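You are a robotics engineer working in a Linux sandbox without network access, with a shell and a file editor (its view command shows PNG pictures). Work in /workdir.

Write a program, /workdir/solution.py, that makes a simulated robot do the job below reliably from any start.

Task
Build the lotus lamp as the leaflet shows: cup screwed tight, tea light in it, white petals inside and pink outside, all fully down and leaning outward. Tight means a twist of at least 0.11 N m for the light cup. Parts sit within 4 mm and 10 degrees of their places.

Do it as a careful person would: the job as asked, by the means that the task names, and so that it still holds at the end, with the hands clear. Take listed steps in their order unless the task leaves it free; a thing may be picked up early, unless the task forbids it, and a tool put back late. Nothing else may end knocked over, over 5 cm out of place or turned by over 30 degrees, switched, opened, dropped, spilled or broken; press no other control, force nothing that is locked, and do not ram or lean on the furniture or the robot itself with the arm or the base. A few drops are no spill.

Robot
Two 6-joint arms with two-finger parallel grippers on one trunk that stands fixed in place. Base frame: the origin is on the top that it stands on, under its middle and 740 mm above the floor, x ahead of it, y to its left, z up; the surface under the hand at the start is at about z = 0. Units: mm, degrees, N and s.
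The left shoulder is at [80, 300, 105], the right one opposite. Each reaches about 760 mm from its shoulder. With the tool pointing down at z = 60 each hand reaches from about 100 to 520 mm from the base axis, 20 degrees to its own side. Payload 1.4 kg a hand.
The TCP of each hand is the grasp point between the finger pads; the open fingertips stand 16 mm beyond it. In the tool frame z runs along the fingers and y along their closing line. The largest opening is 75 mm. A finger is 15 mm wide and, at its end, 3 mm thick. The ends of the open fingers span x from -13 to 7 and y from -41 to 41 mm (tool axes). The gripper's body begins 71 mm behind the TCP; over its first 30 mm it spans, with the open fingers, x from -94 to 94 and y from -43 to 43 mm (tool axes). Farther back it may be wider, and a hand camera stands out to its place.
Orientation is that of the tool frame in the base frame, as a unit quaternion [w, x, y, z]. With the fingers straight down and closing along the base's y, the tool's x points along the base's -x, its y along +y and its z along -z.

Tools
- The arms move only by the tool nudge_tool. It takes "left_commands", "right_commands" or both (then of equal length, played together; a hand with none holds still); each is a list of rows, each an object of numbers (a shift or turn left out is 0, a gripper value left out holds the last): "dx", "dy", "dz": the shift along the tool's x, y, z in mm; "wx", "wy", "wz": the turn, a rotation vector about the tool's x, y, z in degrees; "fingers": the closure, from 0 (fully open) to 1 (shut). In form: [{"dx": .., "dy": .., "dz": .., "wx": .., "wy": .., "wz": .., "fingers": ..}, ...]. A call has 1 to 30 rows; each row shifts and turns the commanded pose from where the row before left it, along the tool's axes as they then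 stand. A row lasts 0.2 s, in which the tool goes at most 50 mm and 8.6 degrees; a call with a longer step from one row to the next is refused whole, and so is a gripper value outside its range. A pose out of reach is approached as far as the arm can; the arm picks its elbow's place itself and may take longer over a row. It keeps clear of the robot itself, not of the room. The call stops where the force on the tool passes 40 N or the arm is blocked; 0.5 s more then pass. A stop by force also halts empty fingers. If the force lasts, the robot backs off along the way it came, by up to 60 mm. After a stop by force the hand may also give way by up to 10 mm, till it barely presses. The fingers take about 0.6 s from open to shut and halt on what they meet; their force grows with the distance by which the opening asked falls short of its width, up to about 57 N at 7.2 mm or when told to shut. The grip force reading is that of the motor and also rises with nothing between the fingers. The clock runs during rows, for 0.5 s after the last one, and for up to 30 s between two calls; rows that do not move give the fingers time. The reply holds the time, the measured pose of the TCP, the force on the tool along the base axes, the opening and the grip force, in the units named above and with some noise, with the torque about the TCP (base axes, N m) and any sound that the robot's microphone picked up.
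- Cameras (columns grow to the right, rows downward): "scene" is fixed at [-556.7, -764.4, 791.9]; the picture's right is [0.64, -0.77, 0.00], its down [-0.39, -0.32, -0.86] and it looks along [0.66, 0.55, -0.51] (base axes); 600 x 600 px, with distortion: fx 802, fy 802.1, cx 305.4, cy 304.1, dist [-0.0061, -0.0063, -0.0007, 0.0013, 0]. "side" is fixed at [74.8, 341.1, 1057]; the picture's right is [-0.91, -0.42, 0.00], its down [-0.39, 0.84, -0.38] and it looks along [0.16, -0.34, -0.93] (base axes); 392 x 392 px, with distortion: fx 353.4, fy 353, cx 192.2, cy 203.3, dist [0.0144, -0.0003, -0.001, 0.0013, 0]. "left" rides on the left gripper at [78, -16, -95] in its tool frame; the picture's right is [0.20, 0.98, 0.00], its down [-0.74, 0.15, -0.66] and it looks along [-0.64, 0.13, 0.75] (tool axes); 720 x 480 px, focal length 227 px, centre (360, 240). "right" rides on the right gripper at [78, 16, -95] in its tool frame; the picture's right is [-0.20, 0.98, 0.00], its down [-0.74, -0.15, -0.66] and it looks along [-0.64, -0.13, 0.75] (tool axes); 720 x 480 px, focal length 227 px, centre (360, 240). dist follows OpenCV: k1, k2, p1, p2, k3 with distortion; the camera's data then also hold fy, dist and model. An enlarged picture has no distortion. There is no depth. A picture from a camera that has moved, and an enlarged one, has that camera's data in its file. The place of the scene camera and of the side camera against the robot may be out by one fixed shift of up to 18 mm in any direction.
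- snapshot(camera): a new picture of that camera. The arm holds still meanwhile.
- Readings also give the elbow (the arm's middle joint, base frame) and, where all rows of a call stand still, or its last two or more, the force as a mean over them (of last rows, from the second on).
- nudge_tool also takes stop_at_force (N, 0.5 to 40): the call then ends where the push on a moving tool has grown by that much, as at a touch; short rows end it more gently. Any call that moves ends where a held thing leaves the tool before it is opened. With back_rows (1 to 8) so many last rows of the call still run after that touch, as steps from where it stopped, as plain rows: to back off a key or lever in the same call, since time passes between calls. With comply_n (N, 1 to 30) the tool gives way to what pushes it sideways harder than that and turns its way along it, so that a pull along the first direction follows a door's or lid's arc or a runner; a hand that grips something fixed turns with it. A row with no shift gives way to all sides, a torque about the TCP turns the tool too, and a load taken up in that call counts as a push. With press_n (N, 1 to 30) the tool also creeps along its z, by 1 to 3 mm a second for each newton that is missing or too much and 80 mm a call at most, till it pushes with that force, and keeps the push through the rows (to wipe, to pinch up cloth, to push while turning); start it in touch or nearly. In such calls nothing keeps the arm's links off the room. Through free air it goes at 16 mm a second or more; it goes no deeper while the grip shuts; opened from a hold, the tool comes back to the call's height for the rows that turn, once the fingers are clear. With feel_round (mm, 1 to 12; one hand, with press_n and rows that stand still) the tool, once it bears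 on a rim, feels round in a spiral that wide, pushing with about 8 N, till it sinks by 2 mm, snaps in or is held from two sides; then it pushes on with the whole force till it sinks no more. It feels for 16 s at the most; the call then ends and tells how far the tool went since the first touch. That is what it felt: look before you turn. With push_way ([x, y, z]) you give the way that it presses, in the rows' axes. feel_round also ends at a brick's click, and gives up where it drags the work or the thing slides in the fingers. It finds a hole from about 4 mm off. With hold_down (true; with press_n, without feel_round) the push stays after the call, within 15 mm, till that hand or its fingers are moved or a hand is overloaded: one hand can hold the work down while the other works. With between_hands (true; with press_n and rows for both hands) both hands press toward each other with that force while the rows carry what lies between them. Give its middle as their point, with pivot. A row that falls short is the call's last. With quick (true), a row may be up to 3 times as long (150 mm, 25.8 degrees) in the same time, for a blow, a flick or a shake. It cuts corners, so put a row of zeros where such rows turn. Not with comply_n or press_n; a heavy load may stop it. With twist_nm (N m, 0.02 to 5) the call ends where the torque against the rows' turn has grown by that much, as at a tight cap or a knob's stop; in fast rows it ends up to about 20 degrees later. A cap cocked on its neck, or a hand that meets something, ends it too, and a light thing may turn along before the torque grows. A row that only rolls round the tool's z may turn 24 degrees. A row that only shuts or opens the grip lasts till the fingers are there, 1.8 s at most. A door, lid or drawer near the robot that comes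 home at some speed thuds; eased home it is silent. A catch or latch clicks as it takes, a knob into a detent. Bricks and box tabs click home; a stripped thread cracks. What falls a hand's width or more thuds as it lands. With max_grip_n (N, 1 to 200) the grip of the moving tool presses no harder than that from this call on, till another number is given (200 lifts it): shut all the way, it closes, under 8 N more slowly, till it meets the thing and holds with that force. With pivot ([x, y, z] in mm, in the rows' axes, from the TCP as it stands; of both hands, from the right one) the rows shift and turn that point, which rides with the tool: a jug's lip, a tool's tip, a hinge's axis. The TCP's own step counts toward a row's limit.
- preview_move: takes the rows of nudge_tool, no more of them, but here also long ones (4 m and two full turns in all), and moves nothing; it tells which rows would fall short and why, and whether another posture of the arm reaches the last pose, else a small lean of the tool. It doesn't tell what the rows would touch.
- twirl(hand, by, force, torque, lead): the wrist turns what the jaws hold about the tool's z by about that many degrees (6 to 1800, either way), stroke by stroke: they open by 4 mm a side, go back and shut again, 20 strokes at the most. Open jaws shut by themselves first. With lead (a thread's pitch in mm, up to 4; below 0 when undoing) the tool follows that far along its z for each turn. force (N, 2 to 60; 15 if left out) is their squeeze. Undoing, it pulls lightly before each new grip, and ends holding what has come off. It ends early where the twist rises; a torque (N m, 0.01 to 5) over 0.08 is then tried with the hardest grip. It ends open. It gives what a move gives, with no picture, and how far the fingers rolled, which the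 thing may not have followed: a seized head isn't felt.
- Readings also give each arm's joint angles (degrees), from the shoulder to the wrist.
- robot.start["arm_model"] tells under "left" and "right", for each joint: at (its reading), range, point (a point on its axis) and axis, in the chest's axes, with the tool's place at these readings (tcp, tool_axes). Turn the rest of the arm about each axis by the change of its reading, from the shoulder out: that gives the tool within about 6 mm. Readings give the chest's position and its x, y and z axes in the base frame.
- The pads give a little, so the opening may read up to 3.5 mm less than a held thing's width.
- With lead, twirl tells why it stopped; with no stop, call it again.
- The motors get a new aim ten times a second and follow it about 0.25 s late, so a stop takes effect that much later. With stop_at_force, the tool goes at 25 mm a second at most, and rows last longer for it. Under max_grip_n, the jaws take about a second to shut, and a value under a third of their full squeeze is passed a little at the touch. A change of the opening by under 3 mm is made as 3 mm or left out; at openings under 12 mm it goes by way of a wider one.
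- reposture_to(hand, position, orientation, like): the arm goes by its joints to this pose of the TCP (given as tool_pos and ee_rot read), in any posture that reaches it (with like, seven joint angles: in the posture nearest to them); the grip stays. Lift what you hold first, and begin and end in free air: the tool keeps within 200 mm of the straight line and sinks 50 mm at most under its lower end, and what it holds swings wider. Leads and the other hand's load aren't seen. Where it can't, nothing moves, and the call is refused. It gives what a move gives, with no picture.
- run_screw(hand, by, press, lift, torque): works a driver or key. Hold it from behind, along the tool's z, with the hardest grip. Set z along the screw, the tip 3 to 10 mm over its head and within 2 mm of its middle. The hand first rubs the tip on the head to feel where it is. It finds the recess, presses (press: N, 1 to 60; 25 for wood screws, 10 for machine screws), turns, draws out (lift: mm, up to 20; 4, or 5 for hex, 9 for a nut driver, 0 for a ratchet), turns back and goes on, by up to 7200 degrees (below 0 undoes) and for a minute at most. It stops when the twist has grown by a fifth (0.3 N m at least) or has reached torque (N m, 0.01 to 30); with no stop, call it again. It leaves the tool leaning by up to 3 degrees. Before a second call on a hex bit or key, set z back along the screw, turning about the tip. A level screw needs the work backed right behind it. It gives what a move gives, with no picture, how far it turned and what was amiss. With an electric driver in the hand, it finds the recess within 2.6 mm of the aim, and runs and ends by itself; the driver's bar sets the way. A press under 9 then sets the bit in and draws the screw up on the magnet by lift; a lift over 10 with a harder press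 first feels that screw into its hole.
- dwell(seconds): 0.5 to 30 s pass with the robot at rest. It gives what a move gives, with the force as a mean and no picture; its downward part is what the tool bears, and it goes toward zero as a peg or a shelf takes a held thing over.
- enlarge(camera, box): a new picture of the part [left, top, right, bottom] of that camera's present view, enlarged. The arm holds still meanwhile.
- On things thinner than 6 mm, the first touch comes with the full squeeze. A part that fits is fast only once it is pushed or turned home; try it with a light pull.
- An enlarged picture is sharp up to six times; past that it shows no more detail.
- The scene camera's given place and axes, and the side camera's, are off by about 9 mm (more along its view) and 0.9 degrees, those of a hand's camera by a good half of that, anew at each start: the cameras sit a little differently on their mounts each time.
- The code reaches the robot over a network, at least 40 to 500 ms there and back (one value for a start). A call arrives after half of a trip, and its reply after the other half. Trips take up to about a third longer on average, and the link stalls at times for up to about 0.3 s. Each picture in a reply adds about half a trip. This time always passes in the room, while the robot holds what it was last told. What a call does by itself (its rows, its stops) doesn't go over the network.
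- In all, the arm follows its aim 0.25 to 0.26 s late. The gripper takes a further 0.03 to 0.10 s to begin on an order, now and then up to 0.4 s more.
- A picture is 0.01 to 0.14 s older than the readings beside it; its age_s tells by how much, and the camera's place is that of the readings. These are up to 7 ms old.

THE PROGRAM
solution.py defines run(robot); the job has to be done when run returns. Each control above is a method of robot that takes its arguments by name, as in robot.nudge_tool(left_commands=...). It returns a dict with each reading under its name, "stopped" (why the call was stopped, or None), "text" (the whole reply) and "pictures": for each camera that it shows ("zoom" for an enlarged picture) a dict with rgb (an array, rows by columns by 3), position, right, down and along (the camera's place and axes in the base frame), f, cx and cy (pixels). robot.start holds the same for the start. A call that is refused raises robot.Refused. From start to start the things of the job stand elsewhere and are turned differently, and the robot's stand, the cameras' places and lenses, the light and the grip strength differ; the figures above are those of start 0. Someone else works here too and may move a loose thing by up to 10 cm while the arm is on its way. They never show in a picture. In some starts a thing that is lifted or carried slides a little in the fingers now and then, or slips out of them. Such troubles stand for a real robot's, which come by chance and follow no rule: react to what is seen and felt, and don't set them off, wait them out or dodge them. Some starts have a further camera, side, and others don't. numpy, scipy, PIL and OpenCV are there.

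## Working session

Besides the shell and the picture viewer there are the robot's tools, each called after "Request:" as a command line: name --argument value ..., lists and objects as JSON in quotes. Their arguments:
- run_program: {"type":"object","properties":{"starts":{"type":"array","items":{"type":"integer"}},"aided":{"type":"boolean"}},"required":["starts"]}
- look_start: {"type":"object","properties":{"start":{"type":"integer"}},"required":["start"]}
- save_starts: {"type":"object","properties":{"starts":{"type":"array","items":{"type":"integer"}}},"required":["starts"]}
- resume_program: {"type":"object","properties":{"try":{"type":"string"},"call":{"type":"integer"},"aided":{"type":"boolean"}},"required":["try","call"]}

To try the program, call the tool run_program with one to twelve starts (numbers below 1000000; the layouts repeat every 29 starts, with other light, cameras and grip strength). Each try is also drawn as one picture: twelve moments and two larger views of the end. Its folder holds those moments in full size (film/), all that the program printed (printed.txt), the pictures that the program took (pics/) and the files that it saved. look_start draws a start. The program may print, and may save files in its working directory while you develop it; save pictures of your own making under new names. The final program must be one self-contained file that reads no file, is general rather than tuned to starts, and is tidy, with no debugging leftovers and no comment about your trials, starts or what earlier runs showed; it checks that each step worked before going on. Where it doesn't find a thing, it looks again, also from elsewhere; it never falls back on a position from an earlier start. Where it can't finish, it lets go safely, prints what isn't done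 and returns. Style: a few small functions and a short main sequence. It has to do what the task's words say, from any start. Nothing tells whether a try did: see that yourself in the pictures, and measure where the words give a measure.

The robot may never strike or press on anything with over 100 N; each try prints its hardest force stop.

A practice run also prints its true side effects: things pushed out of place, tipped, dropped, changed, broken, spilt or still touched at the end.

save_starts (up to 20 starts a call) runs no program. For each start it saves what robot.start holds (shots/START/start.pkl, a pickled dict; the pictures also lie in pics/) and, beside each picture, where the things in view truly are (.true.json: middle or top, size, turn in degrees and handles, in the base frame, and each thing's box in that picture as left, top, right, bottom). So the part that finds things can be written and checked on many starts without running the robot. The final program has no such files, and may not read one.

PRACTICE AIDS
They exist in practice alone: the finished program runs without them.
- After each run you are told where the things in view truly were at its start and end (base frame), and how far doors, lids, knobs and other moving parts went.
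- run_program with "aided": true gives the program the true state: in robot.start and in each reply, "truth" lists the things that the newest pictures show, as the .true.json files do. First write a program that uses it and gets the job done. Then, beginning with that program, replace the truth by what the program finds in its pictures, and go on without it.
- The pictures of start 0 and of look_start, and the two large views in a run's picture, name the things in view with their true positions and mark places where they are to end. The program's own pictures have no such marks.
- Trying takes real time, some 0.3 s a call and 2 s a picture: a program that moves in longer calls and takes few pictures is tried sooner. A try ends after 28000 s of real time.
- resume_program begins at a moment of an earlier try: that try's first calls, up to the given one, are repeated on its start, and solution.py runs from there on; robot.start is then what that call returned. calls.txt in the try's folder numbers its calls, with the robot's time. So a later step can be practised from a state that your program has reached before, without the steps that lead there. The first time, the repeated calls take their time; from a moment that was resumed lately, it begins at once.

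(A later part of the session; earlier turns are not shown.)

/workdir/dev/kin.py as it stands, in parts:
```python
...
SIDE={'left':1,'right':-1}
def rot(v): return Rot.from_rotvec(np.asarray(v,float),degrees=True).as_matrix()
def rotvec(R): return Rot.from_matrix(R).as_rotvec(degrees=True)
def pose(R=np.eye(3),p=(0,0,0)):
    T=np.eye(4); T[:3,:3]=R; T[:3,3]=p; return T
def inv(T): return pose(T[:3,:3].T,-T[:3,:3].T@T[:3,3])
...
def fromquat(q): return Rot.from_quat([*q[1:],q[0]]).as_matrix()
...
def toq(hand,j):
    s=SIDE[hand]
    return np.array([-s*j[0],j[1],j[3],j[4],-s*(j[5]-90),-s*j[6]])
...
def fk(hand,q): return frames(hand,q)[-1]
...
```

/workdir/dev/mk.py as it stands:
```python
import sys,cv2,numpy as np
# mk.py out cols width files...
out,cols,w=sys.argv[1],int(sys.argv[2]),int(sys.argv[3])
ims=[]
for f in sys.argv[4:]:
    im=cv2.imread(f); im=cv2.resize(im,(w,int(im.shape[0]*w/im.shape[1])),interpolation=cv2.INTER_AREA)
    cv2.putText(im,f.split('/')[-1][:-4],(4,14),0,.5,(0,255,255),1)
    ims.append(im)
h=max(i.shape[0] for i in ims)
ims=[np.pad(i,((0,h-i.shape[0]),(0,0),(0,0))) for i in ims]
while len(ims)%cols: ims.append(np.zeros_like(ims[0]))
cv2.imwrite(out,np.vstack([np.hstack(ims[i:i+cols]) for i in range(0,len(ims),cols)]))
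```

```bash
cd /workdir; cat $(ls -d runs/* | tail -1)/printed.txt | cut -c1-200
```

```text
zero 0.7 0.8 [397.8, 297.0, 131.8] [-0.34 -0.11  0.23] [0.3, 24.8, 0.0, 72.7, 82.4, 89.7, 0.5] [0.3, -0.4, -0.4] 74.9 fkerr [ 0.3 -0.  -0. ] None []
zero 1.3 1.6 [397.8, 297.0, 131.8] [-0.34 -0.11  0.23] [0.3, 24.8, 0.0, 72.7, 82.4, 89.7, 0.5] [-1.5, 0.0, -0.2] 74.9 fkerr [ 0.3 -0.  -0. ] None []
zero 2.2 2.3 [397.8, 297.0, 131.8] [-0.34 -0.11  0.23] [0.3, 24.8, 0.0, 72.7, 82.4, 89.7, 0.5] [0.4, 0.2, -0.2] 74.9 fkerr [ 0.3 -0.  -0. ] None []
down30 3.9 3.1 [398.3, 297.0, 102.7] [-0.34  0.11  0.23] [0.3, 24.7, 0.0, 79.5, 75.9, 89.7, 0.5] [2.8, -0.4, 1.4] 74.9 fkerr [ 0. -0. -0.] None []
zero 4.6 3.9 [398.2, 297.0, 102.6] [-0.34  0.11  0.23] [0.3, 24.7, 0.0, 79.5, 75.9, 89.7, 0.5] [2.2, 0.6, 1.1] 74.9 fkerr [ 0.1 -0.   0.1] None []
zero 5.2 4.6 [398.2, 297.0, 102.6] [-0.34  0.11  0.23] [0.3, 24.7, 0.0, 79.5, 75.9, 89.7, 0.5] [2.8, 0.8, 0.9] 74.9 fkerr [ 0.1 -0.   0.1] None []
zero 5.8 5.4 [398.2, 297.0, 102.6] [-0.34  0.11  0.23] [0.3, 24.7, 0.0, 79.5, 75.9, 89.7, 0.5] [3.3, 0.1, 0.9] 74.9 fkerr [ 0.1 -0.   0.1] None []
x+1 7.4 6.2 [397.4, 296.7, 101.9] [-0.34  0.23  0.11] [0.4, 24.7, 0.0, 79.7, 75.8, 89.7, 0.5] [4.6, -1.1, 1.6] 74.9 fkerr [ 0.5 -0.3 -0. ] None []
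x+1 8.3 6.9 [396.2, 296.4, 102.4] [-0.34  0.23  0.11] [0.4, 24.3, 0.0, 80.1, 75.8, 89.7, 0.5] [4.1, 0.7, 1.3] 74.9 fkerr [ 0.  -0.   0.3] None []
x+1 9.2 7.7 [394.1, 296.7, 101.7] [-0.34  0.34  0.11] [0.4, 23.9, 0.0, 80.9, 75.5, 89.7, 0.5] [4.1, -0.2, 1.4] 74.9 fkerr [-0.  -0.3  0. ] None []
x+1 10.0 8.5 [393.6, 296.8, 101.1] [-0.34  0.34  0.11] [0.4, 23.8, 0.0, 81.2, 75.3, 89.7, 0.5] [4.8, -0.4, 0.5] 74.9 fkerr [ 0.  -0.4 -0.1] None []
x+1 10.8 9.2 [393.2, 296.7, 101.5] [-0.34  0.23  0.11] [0.4, 23.6, 0.0, 81.3, 75.3, 89.7, 0.5] [4.1, -0.5, 0.4] 74.9 fkerr [ 0.  -0.3  0.3] None []
x+1 11.7 10.0 [391.8, 297.0, 101.8] [-0.34  0.34  0.23] [0.3, 23.4, 0.0, 81.7, 75.2, 89.7, 0.5] [5.8, 0.3, 2.1] 74.9 fkerr [ 0.2  0.  -0.5] None []
x+1 12.3 10.8 [390.8, 297.5, 102.0] [-0.34  0.34  0.23] [0.2, 23.1, 0.0, 81.9, 75.2, 89.7, 0.5] [4.2, -1.3, 1.3] 74.9 fkerr [0.3 0.1 0.2] None []
x+1 13.9 11.5 [389.0, 297.4, 101.9] [-0.34  0.23  0.34] [0.2, 22.7, 0.0, 82.6, 75.0, 89.7, 0.5] [5.0, 0.2, 1.0] 74.9 fkerr [-0.   0.2 -0.2] None []
x-1 14.5 12.3 [389.9, 297.8, 102.1] [-0.34  0.11  0.34] [0.2, 22.8, 0.0, 82.4, 74.9, 89.7, 0.5] [-3.0, -0.6, -0.3] 74.9 fkerr [ 0.3 -0.2 -0.3] None []
x-1 15.2 13.1 [391.7, 297.1, 102.4] [-0.34 -0.11  0.23] [0.3, 23.0, 0.0, 81.9, 75.0, 89.7, 0.5] [-3.4, 0.0, -0.8] 74.9 fkerr [ 0.3 -0.1  0.2] None []
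x-1 15.9 13.9 [394.2, 296.9, 102.7] [-0.34 -0.23  0.23] [0.3, 23.5, 0.0, 81.2, 75.1, 89.7, 0.5] [-4.7, 0.0, -1.1] 74.9 fkerr [ 0.3  0.1 -0.2] None []
x-1 16.5 14.7 [394.2, 296.9, 102.8] [-0.34 -0.23  0.11] [0.3, 23.5, 0.0, 81.2, 75.1, 89.7, 0.5] [-3.7, 0.3, -0.8] 74.9 fkerr [ 0.3  0.1 -0.3] None []
x-1 17.2 15.4 [395.6, 297.0, 102.8] [-0.34 -0.23  0.23] [0.3, 23.7, 0.0, 80.8, 75.2, 89.7, 0.5] [-3.5, -0.1, -1.0] 74.9 fkerr [ 0.2 -0.   0.2] None []
x-1 17.8 16.2 [396.3, 297.1, 102.0] [-0.34 -0.23  0.23] [0.3, 24.0, 0.0, 80.6, 75.2, 89.7, 0.5] [-4.1, 0.3, -1.8] 74.9 fkerr [ 0.3 -0.1  0. ] None []
x-1 19.4 17.0 [397.5, 297.5, 102.4] [-0.34 -0.23  0.23] [0.2, 24.2, 0.0, 80.2, 75.3, 89.7, 0.5] [-4.4, -0.7, -1.5] 74.9 fkerr [0.4 0.1 0.1] None []
x-1 20.1 17.8 [399.3, 296.9, 102.9] [-0.34 -0.34  0.23] [0.3, 24.6, 0.0, 79.6, 75.5, 89.7, 0.5] [-4.5, 0.7, -0.5] 74.9 fkerr [ 0.3  0.1 -0.3] None []
y+1 20.7 18.5 [399.4, 297.6, 103.2] [-0.34 -0.34  0.23] [0.2, 24.6, 0.0, 79.5, 75.6, 89.7, 0.5] [-3.6, 0.6, -1.4] 74.9 fkerr [ 0.2 -0.  -0.2] None []
y+1 21.6 19.3 [399.0, 298.3, 103.2] [-0.34 -0.34  0.34] [0.1, 24.5, 0.0, 79.6, 75.6, 89.7, 0.4] [2.0, -1.3, -0.2] 74.9 fkerr [ 0.2 -0.1  0. ] None []
y+1 22.5 20.1 [399.3, 299.8, 103.1] [-0.34 -0.23  0.46] [-0.1, 24.6, 0.0, 79.6, 75.6, 89.7, 0.3] [-4.7, -1.1, -2.9] 74.9 fkerr [-0.1 -0.3 -0.4] None []
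y+1 23.4 20.8 [398.9, 299.9, 102.7] [-0.34 -0.23  0.46] [-0.1, 24.5, 0.0, 79.7, 75.5, 89.7, 0.3] [2.9, -0.4, 1.9] 74.9 fkerr [ 0.3 -0.4  0.1] None []
y+1 24.2 21.6 [398.2, 301.5, 102.3] [-0.34 -0.11  0.46] [-0.4, 24.5, 0.0, 79.8, 75.6, 89.7, 0.1] [-0.3, -0.5, -0.1] 74.9 fkerr [ 0.1 -0.1  0.2] None []
y+1 25.4 22.4 [398.1, 301.9, 102.2] [-0.34  0.    0.46] [-0.5, 24.5, 0.0, 79.9, 75.6, 89.7, 0.0] [2.9, -0.2, 0.0] 74.9 fkerr [-0.2  0.2 -0.1] None []
y+1 26.4 23.1 [397.4, 302.7, 102.0] [-0.34  0.    0.46] [-0.6, 24.5, 0.0, 80.0, 75.6, 89.7, -0.1] [2.9, -0.6, 1.3] 74.9 fkerr [ 0.1  0.  -0.2] None []
y+1 27.3 23.9 [397.6, 303.4, 102.0] [-0.34  0.    0.46] [-0.7, 24.5, 0.0, 80.0, 75.6, 89.7, -0.2] [-0.3, -1.4, -0.8] 74.9 fkerr [-0.1  0.  -0.2] None []
y-1 28.1 24.6 [397.6, 303.5, 102.0] [-0.34  0.    0.46] [-0.7, 24.5, 0.0, 80.0, 75.6, 89.7, -0.2] [-0.1, -0.7, -0.2] 74.9 fkerr [-0.1 -0.1 -0.2] None []
y-1 28.7 25.4 [397.4, 303.0, 101.9] [-0.34  0.11  0.46] [-0.6, 24.5, 0.0, 80.0, 75.6, 89.7, -0.2] [2.5, -0.1, 0.0] 74.9 fkerr [ 0.1 -0.2 -0.1] None []
y-1 29.7 26.2 [397.2, 302.4, 101.6] [-0.34  0.11  0.34] [-0.5, 24.5, 0.0, 80.1, 75.5, 89.7, -0.2] [4.2, 1.4, 1.7] 74.9 fkerr [ 0.3 -0.2 -0.3] None []
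y-1 30.5 27.0 [397.0, 301.8, 101.4] [-0.34  0.11  0.23] [-0.4, 24.5, 0.0, 80.1, 75.5, 89.7, -0.2] [2.7, 0.4, 2.0] 74.9 fkerr [ 0.5 -0.2 -0.1] None []
y-1 32.1 27.7 [396.3, 300.9, 100.7] [-0.34  0.23  0.11] [-0.3, 24.4, 0.0, 80.3, 75.5, 89.7, -0.1] [5.4, 0.3, 1.3] 74.9 fkerr [0.3 0.1 0.4] None []
y-1 32.9 28.5 [396.8, 300.7, 101.4] [-0.34  0.11  0.11] [-0.2, 24.4, 0.0, 80.2, 75.5, 89.7, -0.1] [-1.1, 1.0, -1.0] 74.9 fkerr [ 0.3 -0.3  0.1] None []
y-1 33.6 29.3 [397.1, 298.9, 101.7] [-0.34  0.   -0.  ] [0.1, 24.4, 0.0, 80.2, 75.5, 89.7, 0.0] [3.9, 0.5, 0.2] 74.9 fkerr [-0.  -0.4 -0.2] None []
y-1 34.5 30.0 [397.2, 298.5, 101.6] [-0.34  0.   -0.  ] [0.1, 24.4, 0.0, 80.2, 75.5, 89.7, 0.1] [0.4, 0.2, -0.5] 74.9 fkerr [-0.1 -0.  -0.1] None []
z-1 35.2 30.8 [397.3, 298.1, 102.1] [-0.34  0.   -0.  ] [0.2, 24.4, 0.0, 80.0, 75.5, 89.7, 0.1] [-1.2, -0.5, -1.3] 74.9 fkerr [ 0.6 -0.2  0.1] None []
z-1 35.9 31.6 [397.9, 298.1, 103.3] [-0.34 -0.11 -0.  ] [0.2, 24.4, 0.0, 79.7, 75.7, 89.7, 0.2] [-1.2, -0.7, -1.1] 74.9 fkerr [ 0.4 -0.3  0.2] None []
z-1 36.5 32.3 [397.8, 297.9, 103.4] [-0.34 -0.11 -0.  ] [0.2, 24.4, 0.0, 79.8, 75.7, 89.7, 0.2] [2.0, -0.1, 0.4] 74.9 fkerr [ 0.1 -0.1 -0.3] None []
z-1 38.0 33.1 [398.1, 298.2, 105.1] [-0.34 -0.23 -0.  ] [0.2, 24.4, 0.0, 79.3, 76.1, 89.7, 0.2] [-2.3, 0.0, -1.6] 74.9 fkerr [ 0.2 -0.4  0.1] None []
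z-1 38.9 33.9 [398.9, 297.7, 106.6] [-0.34 -0.34 -0.  ] [0.2, 24.5, 0.0, 78.9, 76.4, 89.7, 0.3] [-5.4, -0.3, -2.0] 74.9 fkerr [-0.2  0.  -0.2] None []
z-1 39.8 34.6 [398.5, 297.5, 107.4] [-0.34 -0.23 -0.  ] [0.3, 24.4, 0.0, 78.7, 76.6, 89.7, 0.3] [-3.7, 0.3, -0.7] 74.9 fkerr [ 0.2 -0.4  0.4] None []
z-1 40.7 35.4 [397.3, 297.9, 108.1] [-0.34  0.    0.11] [0.2, 24.4, 0.0, 78.6, 76.9, 89.7, 0.3] [-1.5, 0.2, -2.0] 74.9 fkerr [ 0.6 -0.2  0.3] None []
z-1 41.6 36.2 [397.3, 297.9, 108.2] [-0.34  0.    0.11] [0.2, 24.4, 0.0, 78.6, 76.9, 89.7, 0.3] [-0.1, -0.4, -2.0] 74.9 fkerr [ 0.6 -0.2  0.2] None []
z+1 42.3 36.9 [397.8, 297.6, 108.2] [-0.34 -0.11 -0.  ] [0.2, 24.4, 0.0, 78.6, 76.9, 89.7, 0.3] [0.2, -0.7, 0.1] 74.9 fkerr [0.1 0.1 0.2] None []
z+1 43.2 37.7 [397.8, 297.4, 108.2] [-0.34 -0.11 -0.  ] [0.3, 24.4, 0.0, 78.5, 76.9, 89.7, 0.3] [-1.5, 0.7, -0.8] 74.9 fkerr [ 0.5 -0.3  0.6] None []
z+1 44.5 38.5 [397.4, 297.5, 107.2] [-0.34  0.   -0.  ] [0.2, 24.4, 0.0, 78.9, 76.7, 89.7, 0.3] [0.4, 1.3, 0.9] 74.9 fkerr [ 0.1  0.2 -0. ] None []
z+1 45.4 39.5 [397.4, 297.7, 105.9] [-0.34  0.    0.11] [0.2, 24.5, 0.0, 79.1, 76.5, 89.7, 0.3] [-4.8, 0.4, -2.0] 74.9 fkerr [ 0.1  0.  -0.2] None []
z+1 46.1 40.2 [397.3, 297.6, 105.5] [-0.34  0.    0.11] [0.2, 24.4, 0.0, 79.3, 76.3, 89.7, 0.3] [2.2, -0.7, 1.0] 74.9 fkerr [ 0.2  0.1 -0.1] None []
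z+1 46.8 41.0 [396.9, 297.4, 103.7] [-0.34  0.11  0.11] [0.2, 24.4, 0.0, 79.7, 76.0, 89.7, 0.3] [2.5, -0.3, 1.0] 74.9 fkerr [0.2 0.3 0. ] None []
z+1 47.4 41.8 [396.9, 297.4, 103.7] [-0.34  0.11  0.11] [0.2, 24.4, 0.0, 79.7, 76.0, 89.7, 0.3] [2.4, -0.3, 1.2] 74.9 fkerr [0.2 0.3 0. ] None []
z+1 48.1 42.5 [397.4, 297.8, 103.3] [-0.34  0.    0.11] [0.2, 24.4, 0.0, 79.7, 75.8, 89.7, 0.3] [1.0, 0.1, 0.3] 74.9 fkerr [ 0.5 -0.1  0.3] None []
x-40 48.9 43.5 [438.2, 297.6, 104.3] [-0.34 -0.23  0.11] [0.2, 34.7, 0.0, 63.9, 81.2, 89.7, 0.3] [-6.9, 0.3, -2.0] 74.9 fkerr [ 0.3 -0.  -0. ] None []
x+40 50.5 44.5 [398.5, 297.2, 102.2] [-0.34  0.11 -0.  ] [0.3, 24.8, 0.0, 79.5, 75.9, 89.7, 0.3] [4.9, 0.3, 1.6] 74.9 fkerr [-0.2 -0.1 -0.1] None []
y-40 51.4 45.4 [398.2, 255.8, 102.6] [-0.34  0.   -0.11] [6.4, 25.1, 0.0, 78.9, 75.9, 89.6, 6.3] [-3.8, 0.8, -1.0] 74.9 fkerr [0.1 0.2 0.1] None []
y+40 52.2 46.4 [397.8, 298.3, 102.3] [-0.34  0.23  0.46] [0.0, 24.6, 0.0, 79.7, 75.9, 89.7, 0.5] [3.5, -1.0, 1.4] 74.9 fkerr [-0.3  0.4  0.2] None []
wy 53.1 47.4 [397.6, 297.8, 101.9] [ -0.35 -15.87   0.23] [0.2, 9.4, 0.0, 99.0, 55.8, 89.8, 0.4] [3.6, 0.3, 1.5] 74.9 fkerr [0.2 0.1 0. ] None []
wy 53.9 48.3 [397.2, 296.8, 101.8] [-0.23 -0.11  0.11] [0.4, 24.3, 0.0, 80.2, 75.4, 89.8, 0.4] [-3.9, 0.5, -0.9] 74.9 fkerr [ 0.3 -0.   0.2] None []
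wz 55.0 49.4 [397.8, 296.6, 101.0] [ -0.23   0.   -15.29] [2.2, 24.3, 0.0, 80.4, 75.3, 89.8, -13.1] [-4.1, 0.9, -1.2] 74.9 fkerr [ 0.5 -0.2  0.1] None []
wz 56.5 50.4 [397.8, 297.0, 102.0] [-0.23 -0.11 -0.23] [0.4, 24.4, 0.0, 80.1, 75.4, 89.8, 0.1] [2.5, -0.5, 1.6] 74.9 fkerr [ 0.1 -0.  -0.2] None []
wx 57.5 51.5 [398.7, 298.4, 102.4] [-15.87  -0.12   0.46] [-6.6, 25.7, 0.0, 79.5, 76.4, 74.1, -6.3] [-5.6, -1.0, -1.6] 74.9 fkerr [ 0.3 -0.4  0.2] None []
wx 58.3 52.5 [397.6, 296.8, 101.4] [-0.69  0.   -0.23] [0.2, 24.5, 0.0, 80.1, 75.4, 89.3, 0.0] [3.8, -0.4, 0.2] 74.9 fkerr [ 0.3 -0.  -0.2] None []
f0.25 59.4 53.5 [397.0, 296.2, 101.1] [-0.69 -0.11 -0.11] [0.3, 24.2, 0.0, 80.6, 75.1, 89.3, 0.2] [3.3, 0.4, 0.3] 56.0 fkerr [ 0.  -0.2 -0.2] None []
f0.5 60.5 54.5 [397.9, 296.0, 102.8] [-0.46 -0.11  0.11] [0.4, 24.4, 0.0, 79.9, 75.6, 89.5, 0.5] [-3.0, 0.6, -0.5] 38.1 fkerr [-0.  -0.2 -0.1] None []
f0.75 62.0 55.4 [397.3, 296.4, 101.8] [-0.46  0.    0.23] [0.3, 24.4, 0.0, 80.2, 75.4, 89.5, 0.5] [1.7, 0.3, 1.3] 18.9 fkerr [ 0.2 -0.  -0.4] None []
f0.9 62.9 56.4 [397.4, 296.1, 101.2] [-0.46 -0.23  0.11] [0.3, 24.3, 0.0, 80.4, 75.2, 89.5, 0.5] [2.7, -0.1, 1.0] 8.0 fkerr [ 0.1  0.3 -0.1] None []
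f1 64.0 57.4 [398.1, 296.4, 102.5] [-0.46 -0.23  0.23] [0.3, 24.4, 0.0, 80.0, 75.4, 89.5, 0.5] [-3.0, 0.2, -0.8] 0.0 fkerr [ 0.2 -0.  -0.3] None []
f0 65.0 58.5 [397.7, 296.5, 102.0] [-0.23 -0.11  0.11] [0.4, 24.3, 0.0, 80.1, 75.4, 89.7, 0.5] [0.5, 1.0, 0.7] 74.6 fkerr [ 0.2 -0.1  0.3] None []
```

```bash
cd /workdir; cat > dev/rob.py <<'E'
import numpy as np, pickle, time
from kin import *
CAM={h:pose(np.array([[.2*s,.98,0],[-.74,.15*s,-.66],[-.64,.13*s,.75]]).T,(78,-16*s,-95)) for h,s in SIDE.items()}
for h in CAM:
    u,_,vt=np.linalg.svd(CAM[h][:3,:3]); CAM[h][:3,:3]=u@vt
class Rob:
    def __init__(s,robot):
        s.r=robot; s.last=robot.start; s.truth=robot.start.get('truth'); s.log=[]
    def q(s,h): return toq(h,s.last[h+'_joint angles'])
    def T(s,h): return pose(fromquat(s.last[h+'_ee_rot']),s.last[h+'_tool_pos'])
    def rows(s,h,rows,**k):
        for i in range(0,len(rows),30):
            s.last=s.r.nudge_tool(**{h+'_commands':rows[i:i+30]},**k)
            s.truth=s.last.get('truth')
            if s.last['stopped']: print('stopped',s.last['stopped']); break
        return s.last
    def path(s,h,Ts,**k):
        rows=[]; A=s.T(h)
        for B in Ts:
            D=inv(A)@B; w=rotvec(D[:3,:3]); A=B
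            rows.append(dict(zip(('dx','dy','dz','wx','wy','wz'),map(float,[*D[:3,3],*w]))))
        return s.rows(h,rows,**k)
    def jmove(s,h,q,step=40,**k):
        q0=s.q(h); n=1
        while True:
            Ts=[fk(h,q0+(q-q0)*i/n) for i in range(n+1)]
            if all(np.linalg.norm(a[:3,3]-b[:3,3])<step and np.linalg.norm(rotvec(a[:3,:3].T@b[:3,:3]))<7.5 for a,b in zip(Ts,Ts[1:])): break
            n+=1
        return s.path(h,Ts[1:],**k)
    def line(s,h,T,step=30,**k):
        A=s.T(h); w=rotvec(A[:3,:3].T@T[:3,:3]); d=T[:3,3]-A[:3,3]
        n=int(max(np.linalg.norm(d)/step,np.linalg.norm(w)/7))+1
        return s.path(h,[pose(A[:3,:3]@rot(w*i/n),A[:3,3]+d*i/n) for i in range(1,n+1)],**k)
    def grip(s,h,f,**k): return s.rows(h,[dict(fingers=f)],**k)
    def pic(s,cam,box=None,tag=''):
        r=s.r.enlarge(camera=cam,box=[int(b) for b in box]) if box is not None else s.r.snapshot(camera=cam)
        p=r['pictures']['zoom' if box is not None else cam]
        s.log.append(dict(cam=cam,pic=p,tag=tag,truth=r.get('truth'),state={k:v for k,v in s.last.items() if k not in('pictures','truth','text')}))
        return p
    def save(s): pickle.dump(s.log,open('log.pkl','wb'))
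    def zoom(s,cam,P,rad,tag=''):
        if cam in SIDE:
            C=s.T(cam)@CAM[cam]; c=inv(C)@[*P,1]; f,cx,cy,W,H=227.2,360,240,720,480
        else:
            p=s.r.start['pictures'][cam]; c=np.array([p['right'],p['down'],p['along']])@(np.array(P)-p['position']); f,cx,cy=p['f'],p['cx'],p['cy']; H,W=p['rgb'].shape[:2]
        u,v=f*c[0]/c[2]+cx,f*c[1]/c[2]+cy; r=f*rad/c[2]*np.linalg.norm(c[:3])/c[2]
        hh=min(max(r,H/12),H/2); ww=hh*W/H
        u=np.clip(u,ww,W-ww); v=np.clip(v,hh,H-hh)
        return s.pic(cam,[u-ww,v-hh,u+ww,v+hh],tag)
E
cat > solution.py <<'E'
import sys
sys.path.insert(0,'/workdir/dev')
from rob import *
def run(robot):
    R=Rob(robot); rng=np.random.default_rng(1)
    home={h:R.q(h) for h in SIDE}
    for h in SIDE:
        R.pic(h,tag='home'); R.zoom('scene',R.T(h)[:3,3]+[0,0,80],150,'grip'); R.zoom('side',R.T(h)[:3,3]+[0,0,80],150,'grip')
    for h in SIDE:
        B=np.array([t['centre'] for t in R.truth if t['name']=='lotus base'][0]); B[2]=50
        qs=[]
        while len(qs)<16:
            q=rng.uniform([-80,-40,30,-60,-70,-110],[80,70,140,80,70,110])
            T=fk(h,q); C=T@CAM[h]; c=inv(C)@[*B,1]
            if T[2,3]<130 or C[2,3]<170 or T[0,3]>450 or C[0,3]>450 or T[0,3]<180 or T[1,3]*SIDE[h]<-40: continue
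            if not(130<np.linalg.norm(c[:3])<260 and c[2]>0 and abs(c[0]/c[2])<.6 and -.55<c[1]/c[2]<-.25): continue
            if (C[2,3]-50)/np.linalg.norm(c[:3])<.7: continue
            qs.append(q)
        cur=home[h]
        while qs:
            i=int(np.argmin([np.abs(q-cur).max() for q in qs])); q=qs.pop(i)
            if min(fk(h,cur+(q-cur)*t)[2,3] for t in np.linspace(0,1,20))<105: print('skip'); continue
            R.jmove(h,q); cur=q
            R.zoom(h,B,115,'base')
            if len(qs)%5==0: R.zoom('scene',R.T(h)[:3,3]-60*R.T(h)[:3,2],130,'grip')
        R.jmove(h,np.array([0,0,60,60,0,0.]))
    R.save()
E
```

```text
(no output)
```

Request:
run_program --starts '[27,20]' --aided true

```text
start 27: the program ran to its end; ended at 105 s after 80 calls; force stops 0; side effects: none; picture: runs/006_start27/film.png
truly, at the start (base frame, mm): lotus base middle [392.0, 0.0, 32.0], turned -90.0 degrees; lotus petal middle [198.0, 2.0, 4.0], turned 110.0 degrees; lotus petal middle [231.0, 149.0, 19.0], turned -94.0 degrees; lotus petal middle [132.0, 195.0, 4.0], turned -4.0 degrees; lotus petal middle [482.0, 177.0, 4.0], turned 49.0 degrees; lotus petal middle [277.0, 341.0, 20.0], turned 150.0 degrees; lotus petal middle [125.0, 98.0, 11.0], turned 86.0 degrees; lotus petal middle [183.0, -361.0, 11.0], turned 95.0 degrees; lotus petal middle [214.0, -238.0, 11.0], turned 7.0 degrees; lotus petal middle [512.0, -173.0, 11.0], turned 176.0 degrees; lotus petal middle [502.0, -320.0, 11.0], turned -7.0 degrees; battery tea light middle [164.0, -205.0, 23.0], turned -100.0 degrees; light cup middle [212.0, -84.0, 14.0], turned 82.0 degrees; petal rack middle [347.0, 225.0, 14.0], turned -90.0 degrees; petal rack middle [347.0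, -225.0, 14.0], turned -90.0 degrees; tail feather middle [407.0, -457.0, 10.0], turned -2.0 degrees
truly, at the end (base frame, mm): lotus base middle [392.0, 0.0, 32.0], turned -90.0 degrees; lotus petal middle [198.0, 2.0, 4.0], turned 110.0 degrees; lotus petal middle [231.0, 149.0, 19.0], turned -94.0 degrees; lotus petal middle [132.0, 195.0, 4.0], turned -4.0 degrees; lotus petal middle [482.0, 177.0, 4.0], turned 49.0 degrees; lotus petal middle [277.0, 341.0, 20.0], turned 150.0 degrees; lotus petal middle [125.0, 98.0, 11.0], turned 86.0 degrees; lotus petal middle [183.0, -361.0, 11.0], turned 95.0 degrees; lotus petal middle [214.0, -238.0, 11.0], turned 7.0 degrees; lotus petal middle [512.0, -173.0, 11.0], turned 176.0 degrees; lotus petal middle [502.0, -320.0, 11.0], turned -7.0 degrees; battery tea light middle [164.0, -205.0, 23.0], turned -100.0 degrees; light cup middle [212.0, -84.0, 14.0], turned 82.0 degrees; petal rack middle [347.0, -225.0, 14.0], turned -90.0 degrees; tail feather middle [482.0, -457.0, 10.0], turned 2.0 degrees; tail feather middle [407.0, -457.0, 10.0], turned -2.0 degrees

start 20: the program ran to its end; ended at 92 s after 78 calls; force stops 0; side effects: none; picture: runs/006_start20/film.png
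truly, at the start (base frame, mm): lotus base middle [411.0, 10.0, 32.0], turned -96.0 degrees; lotus petal middle [333.0, 383.0, 4.0], turned 119.0 degrees; lotus petal middle [166.0, 289.0, 4.0], turned 85.0 degrees; lotus petal middle [186.0, 68.0, 4.0], turned -110.0 degrees; lotus petal middle [216.0, 389.0, 4.0], turned 126.0 degrees; lotus petal middle [567.0, 261.0, 4.0], turned -147.0 degrees; lotus petal middle [507.0, -160.0, 11.0], turned 110.0 degrees; lotus petal middle [186.0, -358.0, 11.0], turned -164.0 degrees; lotus petal middle [390.0, -367.0, 11.0], turned 84.0 degrees; lotus petal middle [224.0, -42.0, 11.0], turned 101.0 degrees; lotus petal middle [177.0, -190.0, 11.0], turned -101.0 degrees; battery tea light middle [252.0, 72.0, 23.0], turned 44.0 degrees; light cup middle [201.0, 173.0, 14.0], turned -126.0 degrees; petal rack middle [347.0, -225.0, 14.0], turned -90.0 degrees; petal rack middle [347.0, 225.0, 14.0], turned -90.0 degrees; tail feather middle [407.0, -457.0, 10.0], turned -2.0 degrees
truly, at the end (base frame, mm): lotus base middle [411.0, 10.0, 32.0], turned -96.0 degrees; lotus petal middle [333.0, 383.0, 4.0], turned 119.0 degrees; lotus petal middle [166.0, 289.0, 4.0], turned 85.0 degrees; lotus petal middle [186.0, 68.0, 4.0], turned -110.0 degrees; lotus petal middle [216.0, 389.0, 4.0], turned 126.0 degrees; lotus petal middle [567.0, 261.0, 4.0], turned -147.0 degrees; lotus petal middle [507.0, -160.0, 11.0], turned 110.0 degrees; lotus petal middle [186.0, -358.0, 11.0], turned -164.0 degrees; lotus petal middle [390.0, -367.0, 11.0], turned 84.0 degrees; lotus petal middle [224.0, -42.0, 11.0], turned 101.0 degrees; lotus petal middle [177.0, -190.0, 11.0], turned -101.0 degrees; battery tea light middle [252.0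, 72.0, 23.0], turned 44.0 degrees; light cup middle [201.0, 173.0, 14.0], turned -126.0 degrees; petal rack middle [347.0, -225.0, 14.0], turned -90.0 degrees; petal rack middle [347.0, 225.0, 14.0], turned -90.0 degrees; tail feather middle [482.0, -457.0, 10.0], turned 2.0 degrees
skip
```

```bash
cd /workdir; ls runs; ls -la --time-style=full-iso runs/*27/ runs/*20/ | grep -E "log|solution"; python3 dev/mk.py dev/v.png 5 380 $(ls runs/*27/pics/*zoom.png | head -25)
```

```text
002_start1
004_start2
005_start1
006_start20
006_start27
-rw-r--r-- 1 agent agent 46094579 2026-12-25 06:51:38.517177336 +0000 log.pkl
-rw-r--r-- 1 agent agent     1328 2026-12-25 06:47:54.406950707 +0000 solution.py
-rw-r--r-- 1 agent agent 47135106 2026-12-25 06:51:59.981178242 +0000 log.pkl
-rw-r--r-- 1 agent agent     1328 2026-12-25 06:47:54.298270169 +0000 solution.py
```

View /workdir/dev/v.png

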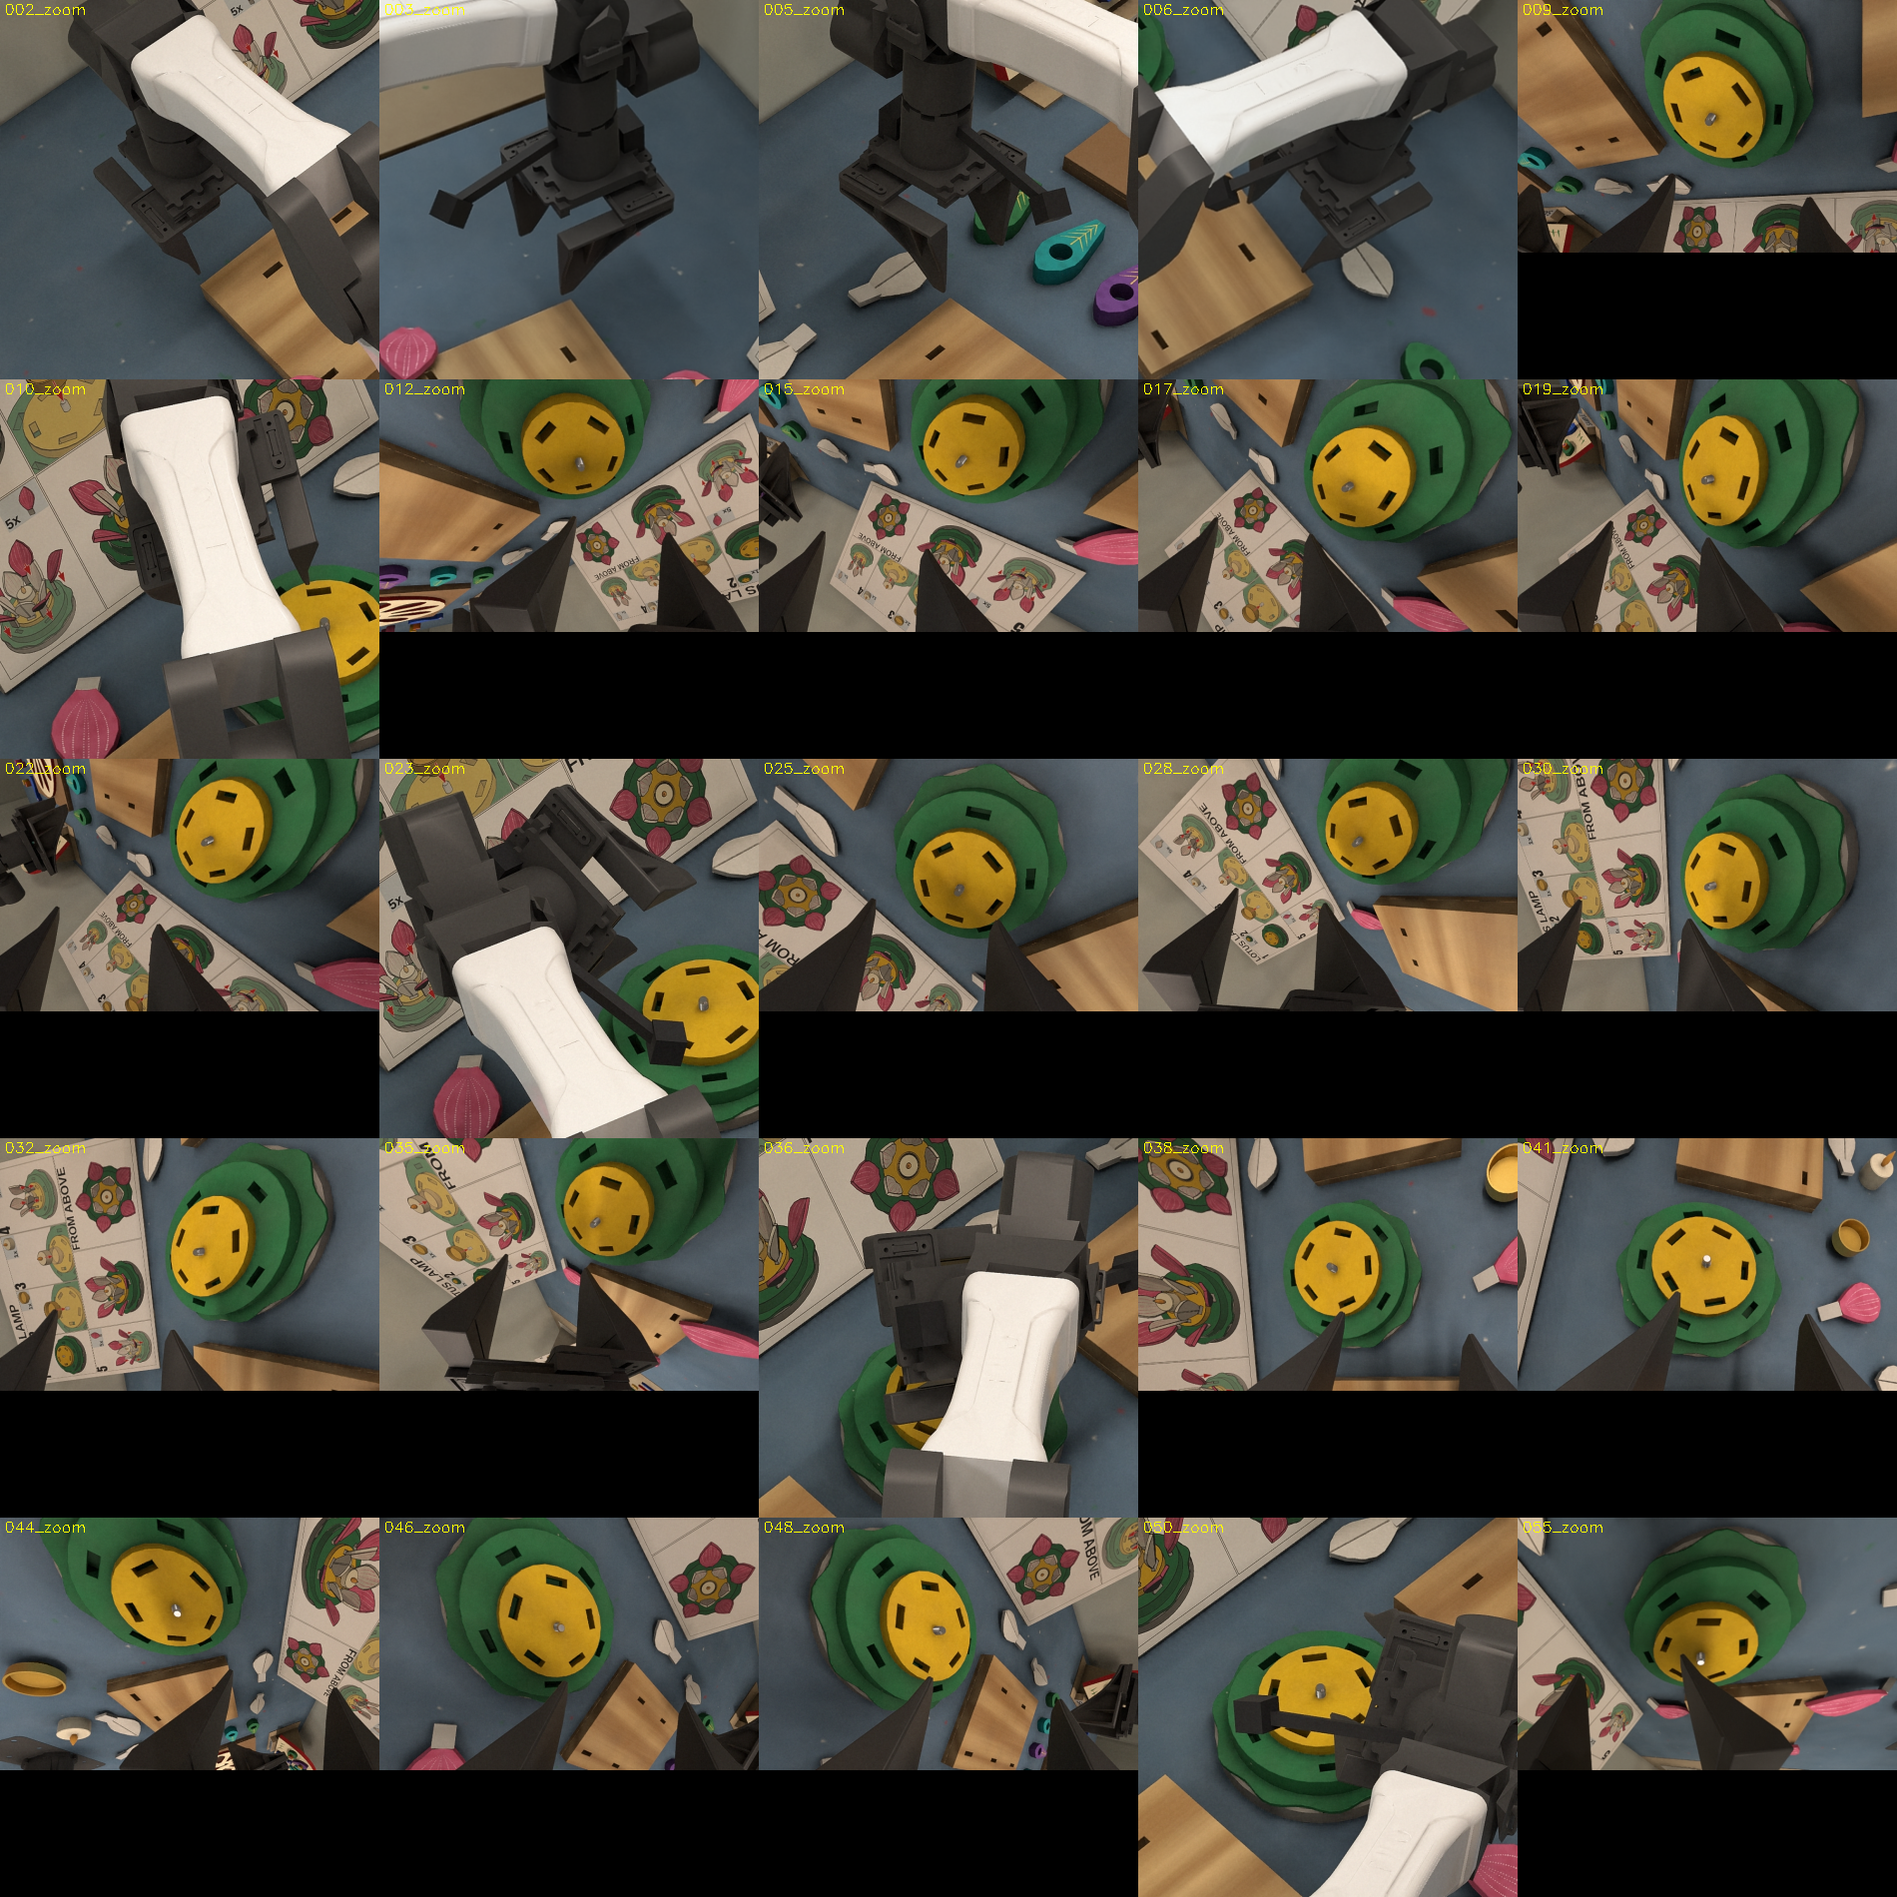

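```bash
cd /workdir; python3 - <<'E'
import pickle,cv2,numpy as np,glob
L=pickle.load(open('runs/006_start20/log.pkl','rb'))
print([(i,l['cam'],l['tag']) for i,l in enumerate(L) if l['tag']!='base'])
ims=[]
for l in L:
    if l['tag']=='grip':
        im=cv2.resize(l['pic']['rgb'],(450,450)); ims.append((255*(im/255.)**.55).astype(np.uint8))
ims=ims[:12]
while len(ims)<12: ims.append(ims[0]*0)
cv2.imwrite('dev/v.png',np.vstack([np.hstack(ims[i:i+4]) for i in (0,4,8)])[...,::-1])
E
```

```text
[(0, 'left', 'home'), (1, 'scene', 'grip'), (2, 'side', 'grip'), (3, 'right', 'home'), (4, 'scene', 'grip'), (5, 'side', 'grip'), (7, 'scene', 'grip'), (13, 'scene', 'grip'), (19, 'scene', 'grip'), (25, 'scene', 'grip'), (27, 'scene', 'grip'), (33, 'scene', 'grip'), (39, 'scene', 'grip'), (44, 'scene', 'grip')]
```

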